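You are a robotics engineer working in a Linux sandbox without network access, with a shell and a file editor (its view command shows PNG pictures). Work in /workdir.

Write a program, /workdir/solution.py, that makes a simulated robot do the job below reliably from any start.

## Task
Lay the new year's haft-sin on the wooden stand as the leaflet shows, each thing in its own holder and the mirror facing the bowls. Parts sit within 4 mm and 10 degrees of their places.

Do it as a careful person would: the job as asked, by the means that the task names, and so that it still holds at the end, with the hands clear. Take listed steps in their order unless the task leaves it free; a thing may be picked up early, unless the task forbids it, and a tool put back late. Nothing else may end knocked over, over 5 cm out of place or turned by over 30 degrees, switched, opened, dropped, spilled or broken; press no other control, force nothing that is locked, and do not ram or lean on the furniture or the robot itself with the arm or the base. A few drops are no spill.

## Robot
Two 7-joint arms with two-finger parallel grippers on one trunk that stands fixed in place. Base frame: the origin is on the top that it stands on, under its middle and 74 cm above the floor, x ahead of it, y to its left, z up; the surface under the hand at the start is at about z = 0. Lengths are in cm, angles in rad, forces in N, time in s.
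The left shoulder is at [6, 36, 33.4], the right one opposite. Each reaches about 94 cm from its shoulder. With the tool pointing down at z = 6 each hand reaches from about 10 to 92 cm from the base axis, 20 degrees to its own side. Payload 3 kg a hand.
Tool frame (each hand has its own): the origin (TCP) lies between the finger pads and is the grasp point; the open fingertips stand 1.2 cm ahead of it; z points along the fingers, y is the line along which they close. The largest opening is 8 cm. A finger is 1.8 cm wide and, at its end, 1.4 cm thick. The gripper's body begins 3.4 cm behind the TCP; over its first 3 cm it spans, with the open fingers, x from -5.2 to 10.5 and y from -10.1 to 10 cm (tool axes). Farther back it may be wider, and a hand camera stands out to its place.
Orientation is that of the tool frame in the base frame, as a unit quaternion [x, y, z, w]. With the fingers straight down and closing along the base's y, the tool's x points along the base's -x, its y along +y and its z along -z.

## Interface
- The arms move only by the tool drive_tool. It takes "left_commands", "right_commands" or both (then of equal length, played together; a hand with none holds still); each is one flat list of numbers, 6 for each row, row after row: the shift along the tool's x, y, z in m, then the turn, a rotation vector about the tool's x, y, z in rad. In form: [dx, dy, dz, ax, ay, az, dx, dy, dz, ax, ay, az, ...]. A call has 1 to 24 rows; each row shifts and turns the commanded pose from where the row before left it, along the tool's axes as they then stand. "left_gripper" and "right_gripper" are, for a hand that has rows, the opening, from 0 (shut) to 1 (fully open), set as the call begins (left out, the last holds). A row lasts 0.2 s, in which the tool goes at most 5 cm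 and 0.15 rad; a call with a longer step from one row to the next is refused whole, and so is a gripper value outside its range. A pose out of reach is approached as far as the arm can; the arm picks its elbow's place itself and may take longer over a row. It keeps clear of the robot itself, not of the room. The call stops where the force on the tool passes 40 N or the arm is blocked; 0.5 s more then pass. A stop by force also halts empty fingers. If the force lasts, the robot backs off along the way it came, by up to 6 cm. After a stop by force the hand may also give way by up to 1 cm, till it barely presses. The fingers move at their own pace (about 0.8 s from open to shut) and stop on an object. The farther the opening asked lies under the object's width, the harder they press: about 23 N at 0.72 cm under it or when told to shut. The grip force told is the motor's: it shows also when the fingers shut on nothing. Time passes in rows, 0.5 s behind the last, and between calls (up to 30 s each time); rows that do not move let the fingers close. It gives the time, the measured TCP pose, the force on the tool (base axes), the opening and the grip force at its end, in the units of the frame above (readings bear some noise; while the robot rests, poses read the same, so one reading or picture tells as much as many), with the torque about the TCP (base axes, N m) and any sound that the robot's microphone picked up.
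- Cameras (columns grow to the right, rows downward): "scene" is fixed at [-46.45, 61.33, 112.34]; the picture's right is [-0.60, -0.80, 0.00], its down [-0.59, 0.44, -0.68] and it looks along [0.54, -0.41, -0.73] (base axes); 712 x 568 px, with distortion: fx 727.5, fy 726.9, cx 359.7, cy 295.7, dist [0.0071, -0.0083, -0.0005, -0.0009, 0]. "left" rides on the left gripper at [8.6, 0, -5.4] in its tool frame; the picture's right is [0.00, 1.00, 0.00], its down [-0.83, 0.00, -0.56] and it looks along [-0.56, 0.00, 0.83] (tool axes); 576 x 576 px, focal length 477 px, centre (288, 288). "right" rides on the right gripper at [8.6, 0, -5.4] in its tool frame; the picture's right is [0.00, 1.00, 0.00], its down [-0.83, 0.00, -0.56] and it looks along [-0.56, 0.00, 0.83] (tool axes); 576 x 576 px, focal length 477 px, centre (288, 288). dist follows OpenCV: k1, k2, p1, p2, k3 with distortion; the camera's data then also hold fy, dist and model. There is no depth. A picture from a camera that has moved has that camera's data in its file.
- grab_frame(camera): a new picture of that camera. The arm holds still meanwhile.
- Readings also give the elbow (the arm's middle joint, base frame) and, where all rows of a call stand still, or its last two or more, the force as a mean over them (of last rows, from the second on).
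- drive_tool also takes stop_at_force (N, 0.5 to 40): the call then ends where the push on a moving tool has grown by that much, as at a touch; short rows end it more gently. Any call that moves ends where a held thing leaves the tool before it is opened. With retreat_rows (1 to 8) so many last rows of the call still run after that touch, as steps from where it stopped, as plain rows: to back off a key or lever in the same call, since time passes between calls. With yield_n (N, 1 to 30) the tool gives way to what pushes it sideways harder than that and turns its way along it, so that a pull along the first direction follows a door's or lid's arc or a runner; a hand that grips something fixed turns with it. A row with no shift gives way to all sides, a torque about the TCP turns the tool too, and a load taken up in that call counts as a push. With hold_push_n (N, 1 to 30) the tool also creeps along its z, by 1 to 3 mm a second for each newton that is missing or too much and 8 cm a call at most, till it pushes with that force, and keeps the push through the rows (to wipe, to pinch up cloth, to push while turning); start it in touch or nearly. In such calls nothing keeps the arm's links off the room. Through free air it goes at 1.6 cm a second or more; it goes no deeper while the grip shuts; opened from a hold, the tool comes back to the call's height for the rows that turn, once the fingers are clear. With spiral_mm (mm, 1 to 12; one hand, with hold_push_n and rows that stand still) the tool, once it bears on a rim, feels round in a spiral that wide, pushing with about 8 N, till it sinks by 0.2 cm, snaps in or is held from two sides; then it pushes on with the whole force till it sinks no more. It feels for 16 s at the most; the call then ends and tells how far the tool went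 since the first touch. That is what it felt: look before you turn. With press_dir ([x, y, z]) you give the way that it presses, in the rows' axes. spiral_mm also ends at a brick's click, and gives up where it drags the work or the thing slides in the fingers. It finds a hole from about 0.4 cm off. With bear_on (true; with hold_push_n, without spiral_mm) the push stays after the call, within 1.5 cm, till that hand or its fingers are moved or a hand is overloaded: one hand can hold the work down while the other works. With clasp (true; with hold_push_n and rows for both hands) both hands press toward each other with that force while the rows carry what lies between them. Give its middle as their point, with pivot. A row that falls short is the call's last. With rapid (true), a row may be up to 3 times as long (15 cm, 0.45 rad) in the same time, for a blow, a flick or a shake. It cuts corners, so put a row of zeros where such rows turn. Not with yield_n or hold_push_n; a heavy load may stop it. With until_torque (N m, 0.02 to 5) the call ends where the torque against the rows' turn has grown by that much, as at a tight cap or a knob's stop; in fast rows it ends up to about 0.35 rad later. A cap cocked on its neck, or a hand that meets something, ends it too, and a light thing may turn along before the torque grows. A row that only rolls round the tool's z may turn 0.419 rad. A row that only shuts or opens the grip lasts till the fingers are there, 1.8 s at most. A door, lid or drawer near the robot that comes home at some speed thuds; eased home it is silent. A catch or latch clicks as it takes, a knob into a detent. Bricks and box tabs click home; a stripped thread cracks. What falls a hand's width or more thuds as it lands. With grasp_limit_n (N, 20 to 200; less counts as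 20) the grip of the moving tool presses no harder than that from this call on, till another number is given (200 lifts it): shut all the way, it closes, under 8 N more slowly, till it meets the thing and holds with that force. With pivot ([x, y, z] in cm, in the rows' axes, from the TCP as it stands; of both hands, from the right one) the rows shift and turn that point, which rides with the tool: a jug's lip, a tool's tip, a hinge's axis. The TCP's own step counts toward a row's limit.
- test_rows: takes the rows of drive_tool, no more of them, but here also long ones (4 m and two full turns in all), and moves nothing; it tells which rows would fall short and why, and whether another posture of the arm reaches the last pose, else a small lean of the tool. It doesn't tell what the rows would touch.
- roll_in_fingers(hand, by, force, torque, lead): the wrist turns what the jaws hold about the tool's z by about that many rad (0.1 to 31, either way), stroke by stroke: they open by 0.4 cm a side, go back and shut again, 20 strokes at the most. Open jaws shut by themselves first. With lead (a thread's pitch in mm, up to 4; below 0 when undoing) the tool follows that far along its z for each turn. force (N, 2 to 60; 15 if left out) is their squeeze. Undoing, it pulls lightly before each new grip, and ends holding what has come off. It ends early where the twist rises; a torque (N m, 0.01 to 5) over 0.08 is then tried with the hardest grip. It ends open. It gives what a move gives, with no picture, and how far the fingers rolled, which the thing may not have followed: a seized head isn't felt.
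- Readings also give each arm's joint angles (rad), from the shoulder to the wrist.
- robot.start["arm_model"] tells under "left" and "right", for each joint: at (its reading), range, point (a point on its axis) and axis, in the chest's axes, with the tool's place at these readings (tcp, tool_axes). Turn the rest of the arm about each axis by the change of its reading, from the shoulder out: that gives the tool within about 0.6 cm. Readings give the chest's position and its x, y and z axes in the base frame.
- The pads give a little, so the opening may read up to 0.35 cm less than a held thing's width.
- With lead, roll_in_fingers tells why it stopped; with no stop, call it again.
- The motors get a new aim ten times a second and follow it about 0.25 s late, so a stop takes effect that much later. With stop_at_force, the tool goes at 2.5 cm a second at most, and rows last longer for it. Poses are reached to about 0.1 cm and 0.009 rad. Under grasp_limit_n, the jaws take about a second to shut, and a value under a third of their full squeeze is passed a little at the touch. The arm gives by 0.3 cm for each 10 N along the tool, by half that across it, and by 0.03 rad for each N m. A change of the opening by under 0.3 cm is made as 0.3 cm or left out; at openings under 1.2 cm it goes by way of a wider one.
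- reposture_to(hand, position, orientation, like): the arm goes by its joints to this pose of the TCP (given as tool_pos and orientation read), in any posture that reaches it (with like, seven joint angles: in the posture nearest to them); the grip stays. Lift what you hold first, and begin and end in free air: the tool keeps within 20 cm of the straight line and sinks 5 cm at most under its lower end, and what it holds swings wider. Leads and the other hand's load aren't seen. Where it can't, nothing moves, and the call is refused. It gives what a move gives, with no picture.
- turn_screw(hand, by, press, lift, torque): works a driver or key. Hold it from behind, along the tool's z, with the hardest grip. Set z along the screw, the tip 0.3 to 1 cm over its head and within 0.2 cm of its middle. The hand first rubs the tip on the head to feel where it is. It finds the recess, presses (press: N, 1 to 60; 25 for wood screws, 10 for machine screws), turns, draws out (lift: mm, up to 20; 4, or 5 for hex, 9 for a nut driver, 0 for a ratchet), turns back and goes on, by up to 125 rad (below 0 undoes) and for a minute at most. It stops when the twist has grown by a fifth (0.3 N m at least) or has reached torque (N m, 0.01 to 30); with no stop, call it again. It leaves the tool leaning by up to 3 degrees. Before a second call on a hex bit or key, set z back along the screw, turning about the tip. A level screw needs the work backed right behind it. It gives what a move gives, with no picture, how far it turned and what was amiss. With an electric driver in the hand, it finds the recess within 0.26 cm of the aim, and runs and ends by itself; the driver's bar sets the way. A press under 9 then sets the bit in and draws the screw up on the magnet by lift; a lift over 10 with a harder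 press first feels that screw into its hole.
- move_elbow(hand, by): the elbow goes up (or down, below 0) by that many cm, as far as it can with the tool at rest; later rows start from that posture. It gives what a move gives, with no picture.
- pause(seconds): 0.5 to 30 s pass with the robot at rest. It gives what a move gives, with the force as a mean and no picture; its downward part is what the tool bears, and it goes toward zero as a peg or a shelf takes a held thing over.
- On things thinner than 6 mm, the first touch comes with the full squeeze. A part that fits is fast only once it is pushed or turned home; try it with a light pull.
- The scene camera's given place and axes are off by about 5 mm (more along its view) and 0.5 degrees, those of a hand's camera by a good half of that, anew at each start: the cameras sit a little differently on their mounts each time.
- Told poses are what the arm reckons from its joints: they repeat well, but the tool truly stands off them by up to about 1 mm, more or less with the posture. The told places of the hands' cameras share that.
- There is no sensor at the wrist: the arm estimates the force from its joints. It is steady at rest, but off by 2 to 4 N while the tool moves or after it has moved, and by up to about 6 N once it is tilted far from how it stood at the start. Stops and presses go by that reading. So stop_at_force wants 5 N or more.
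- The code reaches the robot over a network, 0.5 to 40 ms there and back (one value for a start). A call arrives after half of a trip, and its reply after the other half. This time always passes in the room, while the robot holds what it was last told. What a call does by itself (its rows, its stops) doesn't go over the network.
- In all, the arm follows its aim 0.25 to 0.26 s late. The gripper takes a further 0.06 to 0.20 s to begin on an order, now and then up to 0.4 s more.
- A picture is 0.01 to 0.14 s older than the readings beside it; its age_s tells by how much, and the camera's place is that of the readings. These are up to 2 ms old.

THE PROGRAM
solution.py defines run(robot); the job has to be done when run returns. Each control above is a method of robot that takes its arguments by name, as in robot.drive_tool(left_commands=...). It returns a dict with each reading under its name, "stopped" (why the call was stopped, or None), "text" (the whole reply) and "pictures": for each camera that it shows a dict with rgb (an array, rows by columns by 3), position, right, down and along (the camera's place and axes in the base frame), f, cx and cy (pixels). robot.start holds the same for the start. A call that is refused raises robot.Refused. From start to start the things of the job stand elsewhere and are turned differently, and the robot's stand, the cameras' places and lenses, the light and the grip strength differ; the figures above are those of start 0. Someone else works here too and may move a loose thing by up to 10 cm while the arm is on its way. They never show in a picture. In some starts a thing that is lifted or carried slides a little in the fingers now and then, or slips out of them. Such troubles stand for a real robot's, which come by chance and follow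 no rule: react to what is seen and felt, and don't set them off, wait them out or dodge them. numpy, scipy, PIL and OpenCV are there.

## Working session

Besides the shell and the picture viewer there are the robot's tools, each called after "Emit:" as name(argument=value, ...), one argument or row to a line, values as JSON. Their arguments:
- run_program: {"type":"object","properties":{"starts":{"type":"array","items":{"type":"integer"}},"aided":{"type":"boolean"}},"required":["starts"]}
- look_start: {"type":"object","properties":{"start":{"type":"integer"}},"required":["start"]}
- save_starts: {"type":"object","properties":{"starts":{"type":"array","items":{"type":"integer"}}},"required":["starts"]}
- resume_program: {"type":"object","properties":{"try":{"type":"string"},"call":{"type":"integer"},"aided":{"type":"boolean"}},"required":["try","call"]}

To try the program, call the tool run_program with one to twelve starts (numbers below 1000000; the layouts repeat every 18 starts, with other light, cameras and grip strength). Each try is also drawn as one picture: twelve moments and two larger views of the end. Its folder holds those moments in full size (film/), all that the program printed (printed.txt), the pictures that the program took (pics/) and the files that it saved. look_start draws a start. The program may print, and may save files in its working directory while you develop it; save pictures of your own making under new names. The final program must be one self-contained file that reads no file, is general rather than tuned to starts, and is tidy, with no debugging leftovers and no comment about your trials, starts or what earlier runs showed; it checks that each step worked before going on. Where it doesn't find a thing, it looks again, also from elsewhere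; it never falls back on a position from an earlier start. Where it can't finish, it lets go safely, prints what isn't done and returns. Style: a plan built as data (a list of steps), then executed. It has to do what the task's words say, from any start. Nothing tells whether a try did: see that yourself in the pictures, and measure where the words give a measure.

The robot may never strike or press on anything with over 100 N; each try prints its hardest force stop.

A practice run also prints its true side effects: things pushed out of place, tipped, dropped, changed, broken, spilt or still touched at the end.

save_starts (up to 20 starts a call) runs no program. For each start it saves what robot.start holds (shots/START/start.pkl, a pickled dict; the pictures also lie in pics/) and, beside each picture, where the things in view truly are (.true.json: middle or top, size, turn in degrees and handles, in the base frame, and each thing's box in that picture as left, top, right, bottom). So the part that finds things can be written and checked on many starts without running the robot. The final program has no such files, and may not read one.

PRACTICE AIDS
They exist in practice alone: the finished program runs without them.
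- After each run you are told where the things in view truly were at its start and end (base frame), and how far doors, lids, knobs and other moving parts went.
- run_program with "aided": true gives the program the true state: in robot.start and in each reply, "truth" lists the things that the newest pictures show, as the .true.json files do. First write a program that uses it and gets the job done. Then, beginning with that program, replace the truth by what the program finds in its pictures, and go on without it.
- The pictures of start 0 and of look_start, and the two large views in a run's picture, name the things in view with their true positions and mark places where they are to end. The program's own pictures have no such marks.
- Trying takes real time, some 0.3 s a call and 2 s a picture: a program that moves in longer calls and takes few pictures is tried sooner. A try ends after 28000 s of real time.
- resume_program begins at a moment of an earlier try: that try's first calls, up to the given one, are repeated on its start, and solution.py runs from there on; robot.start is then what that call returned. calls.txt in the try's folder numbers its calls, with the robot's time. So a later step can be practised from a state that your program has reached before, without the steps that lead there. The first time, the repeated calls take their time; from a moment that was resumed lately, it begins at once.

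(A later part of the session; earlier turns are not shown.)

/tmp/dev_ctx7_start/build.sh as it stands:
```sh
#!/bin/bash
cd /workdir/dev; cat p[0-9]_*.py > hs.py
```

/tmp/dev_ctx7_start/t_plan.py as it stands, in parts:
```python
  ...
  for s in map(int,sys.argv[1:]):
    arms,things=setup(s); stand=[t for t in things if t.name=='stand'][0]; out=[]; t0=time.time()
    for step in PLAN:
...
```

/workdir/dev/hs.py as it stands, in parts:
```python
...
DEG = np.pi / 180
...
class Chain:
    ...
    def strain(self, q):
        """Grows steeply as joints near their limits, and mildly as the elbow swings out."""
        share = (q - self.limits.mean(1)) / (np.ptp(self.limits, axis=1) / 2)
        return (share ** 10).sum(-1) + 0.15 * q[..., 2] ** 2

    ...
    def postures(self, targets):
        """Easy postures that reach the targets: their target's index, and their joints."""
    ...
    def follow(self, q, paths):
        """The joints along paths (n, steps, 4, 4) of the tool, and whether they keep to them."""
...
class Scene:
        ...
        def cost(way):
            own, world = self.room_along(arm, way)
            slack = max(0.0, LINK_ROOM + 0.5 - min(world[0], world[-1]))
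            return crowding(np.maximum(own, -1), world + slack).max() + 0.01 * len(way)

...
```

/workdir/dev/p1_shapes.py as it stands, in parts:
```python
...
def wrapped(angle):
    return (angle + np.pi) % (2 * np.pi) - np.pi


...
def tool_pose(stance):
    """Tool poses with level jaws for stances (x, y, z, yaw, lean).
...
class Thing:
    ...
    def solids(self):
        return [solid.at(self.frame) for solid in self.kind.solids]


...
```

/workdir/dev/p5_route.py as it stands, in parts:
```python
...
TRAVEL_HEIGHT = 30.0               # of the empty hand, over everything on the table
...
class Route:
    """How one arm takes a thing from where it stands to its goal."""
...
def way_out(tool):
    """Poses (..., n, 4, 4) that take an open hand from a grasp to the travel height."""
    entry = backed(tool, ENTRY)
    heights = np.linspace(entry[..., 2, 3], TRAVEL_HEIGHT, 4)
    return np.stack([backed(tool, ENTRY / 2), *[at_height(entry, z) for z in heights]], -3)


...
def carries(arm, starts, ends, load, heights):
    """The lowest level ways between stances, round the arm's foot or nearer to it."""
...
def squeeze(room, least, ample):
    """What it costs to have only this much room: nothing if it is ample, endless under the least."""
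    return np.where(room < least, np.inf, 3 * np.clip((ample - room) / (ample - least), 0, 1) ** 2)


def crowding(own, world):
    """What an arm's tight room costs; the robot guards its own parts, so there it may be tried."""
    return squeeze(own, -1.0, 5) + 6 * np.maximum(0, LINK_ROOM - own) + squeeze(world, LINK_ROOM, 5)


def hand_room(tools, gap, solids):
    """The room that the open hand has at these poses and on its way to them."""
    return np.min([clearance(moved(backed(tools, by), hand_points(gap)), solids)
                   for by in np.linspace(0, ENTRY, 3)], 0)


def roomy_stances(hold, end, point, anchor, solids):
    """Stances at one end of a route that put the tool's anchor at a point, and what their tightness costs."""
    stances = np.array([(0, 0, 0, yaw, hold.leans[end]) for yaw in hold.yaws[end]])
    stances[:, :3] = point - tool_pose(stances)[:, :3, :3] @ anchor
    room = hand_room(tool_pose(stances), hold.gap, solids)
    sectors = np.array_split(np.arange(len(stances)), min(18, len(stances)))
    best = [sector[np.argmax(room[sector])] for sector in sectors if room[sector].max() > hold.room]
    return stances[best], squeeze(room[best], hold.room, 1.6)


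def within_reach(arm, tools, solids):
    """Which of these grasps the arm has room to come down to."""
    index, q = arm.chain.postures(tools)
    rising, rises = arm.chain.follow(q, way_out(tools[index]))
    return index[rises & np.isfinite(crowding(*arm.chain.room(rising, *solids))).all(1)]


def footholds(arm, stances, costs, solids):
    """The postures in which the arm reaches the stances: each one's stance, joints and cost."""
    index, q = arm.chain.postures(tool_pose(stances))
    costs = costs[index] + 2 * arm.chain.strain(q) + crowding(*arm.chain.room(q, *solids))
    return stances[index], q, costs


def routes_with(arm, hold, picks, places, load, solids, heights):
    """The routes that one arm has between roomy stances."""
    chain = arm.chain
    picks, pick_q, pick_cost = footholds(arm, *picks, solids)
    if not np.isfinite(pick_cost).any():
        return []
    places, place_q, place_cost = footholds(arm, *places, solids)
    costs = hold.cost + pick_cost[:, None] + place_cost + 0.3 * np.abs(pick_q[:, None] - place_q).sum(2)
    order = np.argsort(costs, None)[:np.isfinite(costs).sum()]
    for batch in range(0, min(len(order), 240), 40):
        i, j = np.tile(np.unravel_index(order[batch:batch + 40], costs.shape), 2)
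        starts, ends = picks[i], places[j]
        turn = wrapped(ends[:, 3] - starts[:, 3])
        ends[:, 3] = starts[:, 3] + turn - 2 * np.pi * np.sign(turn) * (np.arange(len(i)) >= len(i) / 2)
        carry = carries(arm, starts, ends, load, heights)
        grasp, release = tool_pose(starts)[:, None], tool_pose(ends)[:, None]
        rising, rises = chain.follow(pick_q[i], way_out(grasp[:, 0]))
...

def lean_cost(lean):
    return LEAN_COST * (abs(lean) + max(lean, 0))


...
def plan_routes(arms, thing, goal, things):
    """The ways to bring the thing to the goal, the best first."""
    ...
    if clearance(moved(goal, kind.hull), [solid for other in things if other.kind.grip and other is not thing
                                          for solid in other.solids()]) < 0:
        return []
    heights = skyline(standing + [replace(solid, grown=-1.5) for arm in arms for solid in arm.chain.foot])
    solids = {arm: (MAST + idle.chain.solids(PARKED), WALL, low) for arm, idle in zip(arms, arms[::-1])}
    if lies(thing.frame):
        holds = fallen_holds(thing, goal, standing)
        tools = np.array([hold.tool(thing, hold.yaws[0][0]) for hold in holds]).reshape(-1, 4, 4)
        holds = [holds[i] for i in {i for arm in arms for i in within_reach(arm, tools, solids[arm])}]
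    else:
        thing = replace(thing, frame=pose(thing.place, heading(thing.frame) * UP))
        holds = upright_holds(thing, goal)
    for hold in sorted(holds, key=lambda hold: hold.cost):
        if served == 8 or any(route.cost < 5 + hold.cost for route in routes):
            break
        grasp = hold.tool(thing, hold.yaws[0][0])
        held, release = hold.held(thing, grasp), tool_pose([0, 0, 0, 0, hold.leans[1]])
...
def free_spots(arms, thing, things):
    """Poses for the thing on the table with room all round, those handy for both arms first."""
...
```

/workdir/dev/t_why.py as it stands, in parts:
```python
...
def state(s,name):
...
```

```bash
cd /workdir/dev; export OMP_NUM_THREADS=1 OPENBLAS_NUM_THREADS=1; python - <<'EOF'
s=open('p5_route.py').read()
a=s.index('def roomy_stances'); b=s.index('def lean_cost')
s=s[:a]+'''def roomy_stances(hold, end, point, anchor, solids):
    """Stances at one end of a route that put the tool's anchor at a point, and what their tightness costs.

    The best yaw of each sector is kept; right at the robot's trunk, where few will do, all are.
    """
    stances = np.array([(0, 0, 0, yaw, hold.leans[end]) for yaw in hold.yaws[end]])
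    stances[:, :3] = point - tool_pose(stances)[:, :3, :3] @ anchor
    room = hand_room(tool_pose(stances), hold.gap, solids)
    sectors = np.array_split(np.arange(len(stances)), min(18 if point[0] > 10 else 90, len(stances)))
    best = [sector[np.argmax(room[sector])] for sector in sectors if room[sector].max() > hold.room]
    return stances[best], squeeze(room[best], hold.room, 1.6)


def footholds(arm, tools, solids):
    """Postures that reach these poses and can rise from them: the pose's index, the joints on the way up, the cost."""
    index, q = arm.chain.postures(tools)
    rising, rises = arm.chain.follow(q, way_out(tools[index]))
    rising = np.concatenate([q[:, None], rising], 1)
    costs = (2 * arm.chain.strain(rising) + crowding(*arm.chain.room(rising, *solids))).max(1, initial=0)
    good = rises & (costs < np.inf)
    return index[good], rising[good], costs[good]


def routes_with(arm, hold, picks, places, load, solids, heights):
    """The routes that one arm has between roomy stances."""
    ends = []
    for stances, tightness in (picks, places):
        index, rising, costs = footholds(arm, tool_pose(stances), solids)
        if not len(index):
            return []
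        ends.append((stances[index], rising, costs + tightness[index]))
    (picks, pick_q, pick_cost), (places, place_q, place_cost) = ends
    costs = hold.cost + pick_cost[:, None] + place_cost + 0.3 * np.abs(pick_q[:, None, 0] - place_q[:, 0]).sum(2)
    order = np.argsort(costs, None)
    for batch in range(0, min(len(order), 240), 40):
        i, j = np.tile(np.unravel_index(order[batch:batch + 40], costs.shape), 2)
        starts, ends = picks[i], places[j]
        turn = wrapped(ends[:, 3] - starts[:, 3])
        ends[:, 3] = starts[:, 3] + turn - 2 * np.pi * np.sign(turn) * (np.arange(len(i)) >= len(i) / 2)
        carry = carries(arm, starts, ends, load, heights)
        grasp, release = tool_pose(starts)[:, None], tool_pose(ends)[:, None]
        onward = np.concatenate([tool_pose(carry), release, way_out(release[:, 0])], 1)
        q, arrives = arm.chain.follow(pick_q[i, 0], onward)
        good = np.flatnonzero(arrives & (carry[:, 0, 2] < TRAVEL_HEIGHT + 5))
        totals = (costs[i, j][good] + 0.15 * carry[good, 0, 2] + 2 * arm.chain.strain(q[good]).max(1)
                  + crowding(*arm.chain.room(q[good], *solids)).max(1))
        path = np.concatenate([way_out(grasp[:, 0])[:, -4::-1], grasp, onward[:, :-3], onward[:, -1:]], 1)
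        found = [Route(arm, hold, pick_q[i[k], -1], carry[k], release[k, 0], path[k], total)
                 for k, total in zip(good, totals) if total < np.inf]
        if found:
            return found
    return []


'''+s[b:]
s=s.replace("for i in within_reach(arm, tools, solids[arm])}]","for i in footholds(arm, tools, solids[arm])[0]}]")
open('p5_route.py','w').write(s)
EOF
./build.sh; sed -i 's/time\.time()/time.process_time()/g' t_plan.py; python t_plan.py 0 3 & python - <<'EOF'
from t_why import *
arms,things,th,goal=state('024_start9','yellow egg')
for spot in [goal]+free_spots(arms,th,things)[:4]:
    t0=time.process_time(); rs=plan_routes(arms,th,spot,things); print(spot[:2,3],len(rs),rs and (rs[0].arm.side,rs[0].cost,rs[0].carry[0]/[1,1,1,DEG,DEG]),time.process_time()-t0)
EOF
wait
```

```text
0 22s mir l0 h20 c4 | can l0 h14 c5 | can l0 h17 c4 | whe l-58 h21 c7 | app l-48 h15 c11 | gar l0 h17 c7 | yel l0 h9 c6 | blu r-12 h15 c7 | sam l-24 h9 c8 | sum l-36 h11 c11 | vin r-24 h9 c5 | ole l-12 h16 c6 | **coins [ 23.1 -37.1]
[35.02 -6.5 ] 3 ('left', np.float64(30.176630694797055), array([  2.57, -21.58,   9.37,  76.  , -48.  ])) 4.918473451
[54.  6.] 0 [] 4.678150592000001
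[63.  9.] 5 ('left', np.float64(35.285703815756875), array([  2.61, -21.77,  17.79,  48.  , -24.  ])) 4.2904795369999995
[ 21. -21.] 3 ('left', np.float64(25.596231221967184), array([  2.57, -21.58,   8.9 ,  76.  , -48.  ])) 4.167322575
[ 27. -33.] 2 ('left', np.float64(33.68054771716464), array([  2.61, -21.77,  11.38,  48.  , -24.  ])) 3.8509059269999995
3 28s mir l0 h20 c4 | can l0 h14 c5 | can l0 h15 c3 | whe l-58 h21 c8 | app l-60 h15 c15 | gar r0 h17 c8 | yel r0 h10 c3 | blu l-36 h13 c9 | sam r-24 h20 c16 | sum l-36 h12 c12 | vin r-12 h9 c5 | ole l-36 h14 c11 | coi r-24 h12 c10
```

```bash
cd /workdir && ls -la && ls -la dev && cat dev/build.sh && wc -l dev/p*.py dev/hs.py
```

```text
total 40
drwxr-xr-x  7 agent agent 4096 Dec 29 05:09 .
drwxr-xr-x 22 root  root  4096 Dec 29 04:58 ..
drwxr-xr-x  3 agent agent 4096 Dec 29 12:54 dev
drwxr-xr-x  2 agent agent 4096 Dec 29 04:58 pics
drwxr-xr-x 62 agent agent 4096 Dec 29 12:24 runs
drwxr-xr-x 20 agent agent 4096 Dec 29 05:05 shots
-rw-r--r--  1 agent agent   69 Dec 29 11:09 solution.py
drwxr-xr-x  3 agent agent 4096 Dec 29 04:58 start0
total 79792
drwxr-xr-x 3 agent agent     4096 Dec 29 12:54 .
drwxr-xr-x 7 agent agent     4096 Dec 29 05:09 ..
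drwxr-xr-x 2 agent agent     4096 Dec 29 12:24 __pycache__
-rw-r--r-- 1 agent agent  2509084 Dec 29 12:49 a.png
-rw-r--r-- 1 agent agent  1091311 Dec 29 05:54 b.png
-rw-r--r-- 1 agent agent     2337 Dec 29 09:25 ba.py
-rw-r--r-- 1 agent agent      760 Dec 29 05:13 ba1.npy
-rw-r--r-- 1 agent agent     1473 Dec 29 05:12 ba1.py
-rw-r--r-- 1 agent agent     1270 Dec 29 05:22 ba2.py
-rw-r--r-- 1 agent agent     3781 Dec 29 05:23 ba3.py
-rw-r--r-- 1 agent agent     3006 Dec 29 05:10 base.py
-rwxr-xr-x 1 agent agent       53 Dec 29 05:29 build.sh
-rw-r--r-- 1 agent agent     4608 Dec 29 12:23 devlib.py
-rw-r--r-- 1 agent agent      712 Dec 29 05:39 dump.py
-rw-r--r-- 1 agent agent      180 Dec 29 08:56 ed.py
-rw-r--r-- 1 agent agent 66578737 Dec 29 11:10 fallen.pkl
-rw-r--r-- 1 agent agent     2876 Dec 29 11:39 fallen_fit.pkl
-rw-r--r-- 1 agent agent     4238 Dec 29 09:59 fx.pkl
-rw-r--r-- 1 agent agent     4238 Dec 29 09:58 fx_old.pkl
-rw-r--r-- 1 agent agent   100256 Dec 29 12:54 hs.py
-rw-r--r-- 1 agent agent     1930 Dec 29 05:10 kin.py
-rw-r--r-- 1 agent agent    47733 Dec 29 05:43 lay.pkl
-rw-r--r-- 1 agent agent      935 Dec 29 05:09 leaf.py
-rw-r--r-- 1 agent agent  3714549 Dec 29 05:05 m0.png
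-rw-r--r-- 1 agent agent  3609453 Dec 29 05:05 m1.png
-rw-r--r-- 1 agent agent  3580383 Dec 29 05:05 m2.png
-rw-r--r-- 1 agent agent      583 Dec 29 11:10 mk_fallen.py
-rw-r--r-- 1 agent agent      662 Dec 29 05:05 mont.py
-rw-r--r-- 1 agent agent     1174 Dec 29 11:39 o1.txt
-rw-r--r-- 1 agent agent     1164 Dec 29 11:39 o2.txt
-rw-r--r-- 1 agent agent    18876 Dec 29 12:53 p1_shapes.py
-rw-r--r-- 1 agent agent    14369 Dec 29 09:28 p2_arm.py
-rw-r--r-- 1 agent agent    13507 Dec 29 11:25 p3_sight.py
-rw-r--r-- 1 agent agent    12077 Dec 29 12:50 p4_find.py
-rw-r--r-- 1 agent agent     8011 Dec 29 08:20 p5_old.txt
-rw-r--r-- 1 agent agent    16246 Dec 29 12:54 p5_route.py
-rw-r--r-- 1 agent agent    19526 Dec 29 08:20 p6_old.txt
-rw-r--r-- 1 agent agent    19526 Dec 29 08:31 p6_older.txt
-rw-r--r-- 1 agent agent    11381 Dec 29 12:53 p6_scene.py
-rw-r--r-- 1 agent agent    13800 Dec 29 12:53 p7_job.py
-rw-r--r-- 1 agent agent     1107 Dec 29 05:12 rect.py
-rw-r--r-- 1 agent agent     2298 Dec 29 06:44 shapefit.py
-rw-r--r-- 1 agent agent      591 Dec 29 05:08 sheet.py
-rwxr-xr-x 1 agent agent      448 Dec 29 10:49 sm.sh
-rw-r--r-- 1 agent agent     1097 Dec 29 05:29 t1.py
-rw-r--r-- 1 agent agent     1657 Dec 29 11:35 t_apple.py
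-rw-r--r-- 1 agent agent      572 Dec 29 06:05 t_back.py
-rw-r--r-- 1 agent agent     1002 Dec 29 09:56 t_board.py
-rw-r--r-- 1 agent agent     1185 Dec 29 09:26 t_c2.py
-rw-r--r-- 1 agent agent     1523 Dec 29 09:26 t_c3.py
-rw-r--r-- 1 agent agent      750 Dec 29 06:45 t_cal.py
-rw-r--r-- 1 agent agent     1295 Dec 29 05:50 t_cal2.py
-rw-r--r-- 1 agent agent     2837 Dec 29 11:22 t_close.py
-rw-r--r-- 1 agent agent     1551 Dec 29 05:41 t_col.py
-rw-r--r-- 1 agent agent     2097 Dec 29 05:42 t_col2.py
-rw-r--r-- 1 agent agent     1122 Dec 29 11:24 t_colstat.py
-rw-r--r-- 1 agent agent     1333 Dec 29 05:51 t_comp.py
-rw-r--r-- 1 agent agent      857 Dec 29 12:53 t_dbg.py
-rw-r--r-- 1 agent agent     1513 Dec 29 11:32 t_egg.py
-rw-r--r-- 1 agent agent     1182 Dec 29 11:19 t_fall.py
-rw-r--r-- 1 agent agent      930 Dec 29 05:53 t_false.py
-rw-r--r-- 1 agent agent     1142 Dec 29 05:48 t_find.py
-rw-r--r-- 1 agent agent      666 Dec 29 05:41 t_fing.py
-rw-r--r-- 1 agent agent      883 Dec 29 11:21 t_foot.py
-rw-r--r-- 1 agent agent      611 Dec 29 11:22 t_foot2.py
-rw-r--r-- 1 agent agent     1310 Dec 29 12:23 t_fplan.py
-rw-r--r-- 1 agent agent     1478 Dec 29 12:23 t_fwhy.py
-rw-r--r-- 1 agent agent     1455 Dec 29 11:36 t_inhand.py
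-rw-r--r-- 1 agent agent     1323 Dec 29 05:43 t_leaf.py
-rw-r--r-- 1 agent agent     1100 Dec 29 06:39 t_links.py
-rw-r--r-- 1 agent agent     1132 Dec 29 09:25 t_mir.py
-rw-r--r-- 1 agent agent      905 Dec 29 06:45 t_pad.py
-rw-r--r-- 1 agent agent     1288 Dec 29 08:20 t_park.py
-rw-r--r-- 1 agent agent     1332 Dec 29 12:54 t_plan.py
-rw-r--r-- 1 agent agent     1143 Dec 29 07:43 t_ref.py
-rw-r--r-- 1 agent agent      859 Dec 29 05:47 t_rim.py
-rw-r--r-- 1 agent agent     1178 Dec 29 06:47 t_shapes.py
-rw-r--r-- 1 agent agent      918 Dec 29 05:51 t_show.py
-rw-r--r-- 1 agent agent      805 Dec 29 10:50 t_slid.py
-rw-r--r-- 1 agent agent      808 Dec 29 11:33 t_stem.py
-rw-r--r-- 1 agent agent     1808 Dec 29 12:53 t_watch.py
-rw-r--r-- 1 agent agent     1347 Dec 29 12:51 t_watch2.py
-rw-r--r-- 1 agent agent     2141 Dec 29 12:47 t_why.py
-rw-r--r-- 1 agent agent     6613 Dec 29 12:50 tracer.py
-rw-r--r-- 1 agent agent     3659 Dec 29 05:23 vis.py
-rw-r--r-- 1 agent agent       69 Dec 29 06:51 wrapper.py
-rw-r--r-- 1 agent agent     2983 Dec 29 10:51 x_drop.py
#!/bin/bash
cd /workdir/dev; cat p[0-9]_*.py > hs.py
   427 dev/p1_shapes.py
   275 dev/p2_arm.py
   243 dev/p3_sight.py
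   228 dev/p4_find.py
   301 dev/p5_route.py
   230 dev/p6_scene.py
   275 dev/p7_job.py
  1979 dev/hs.py
  3958 total
```

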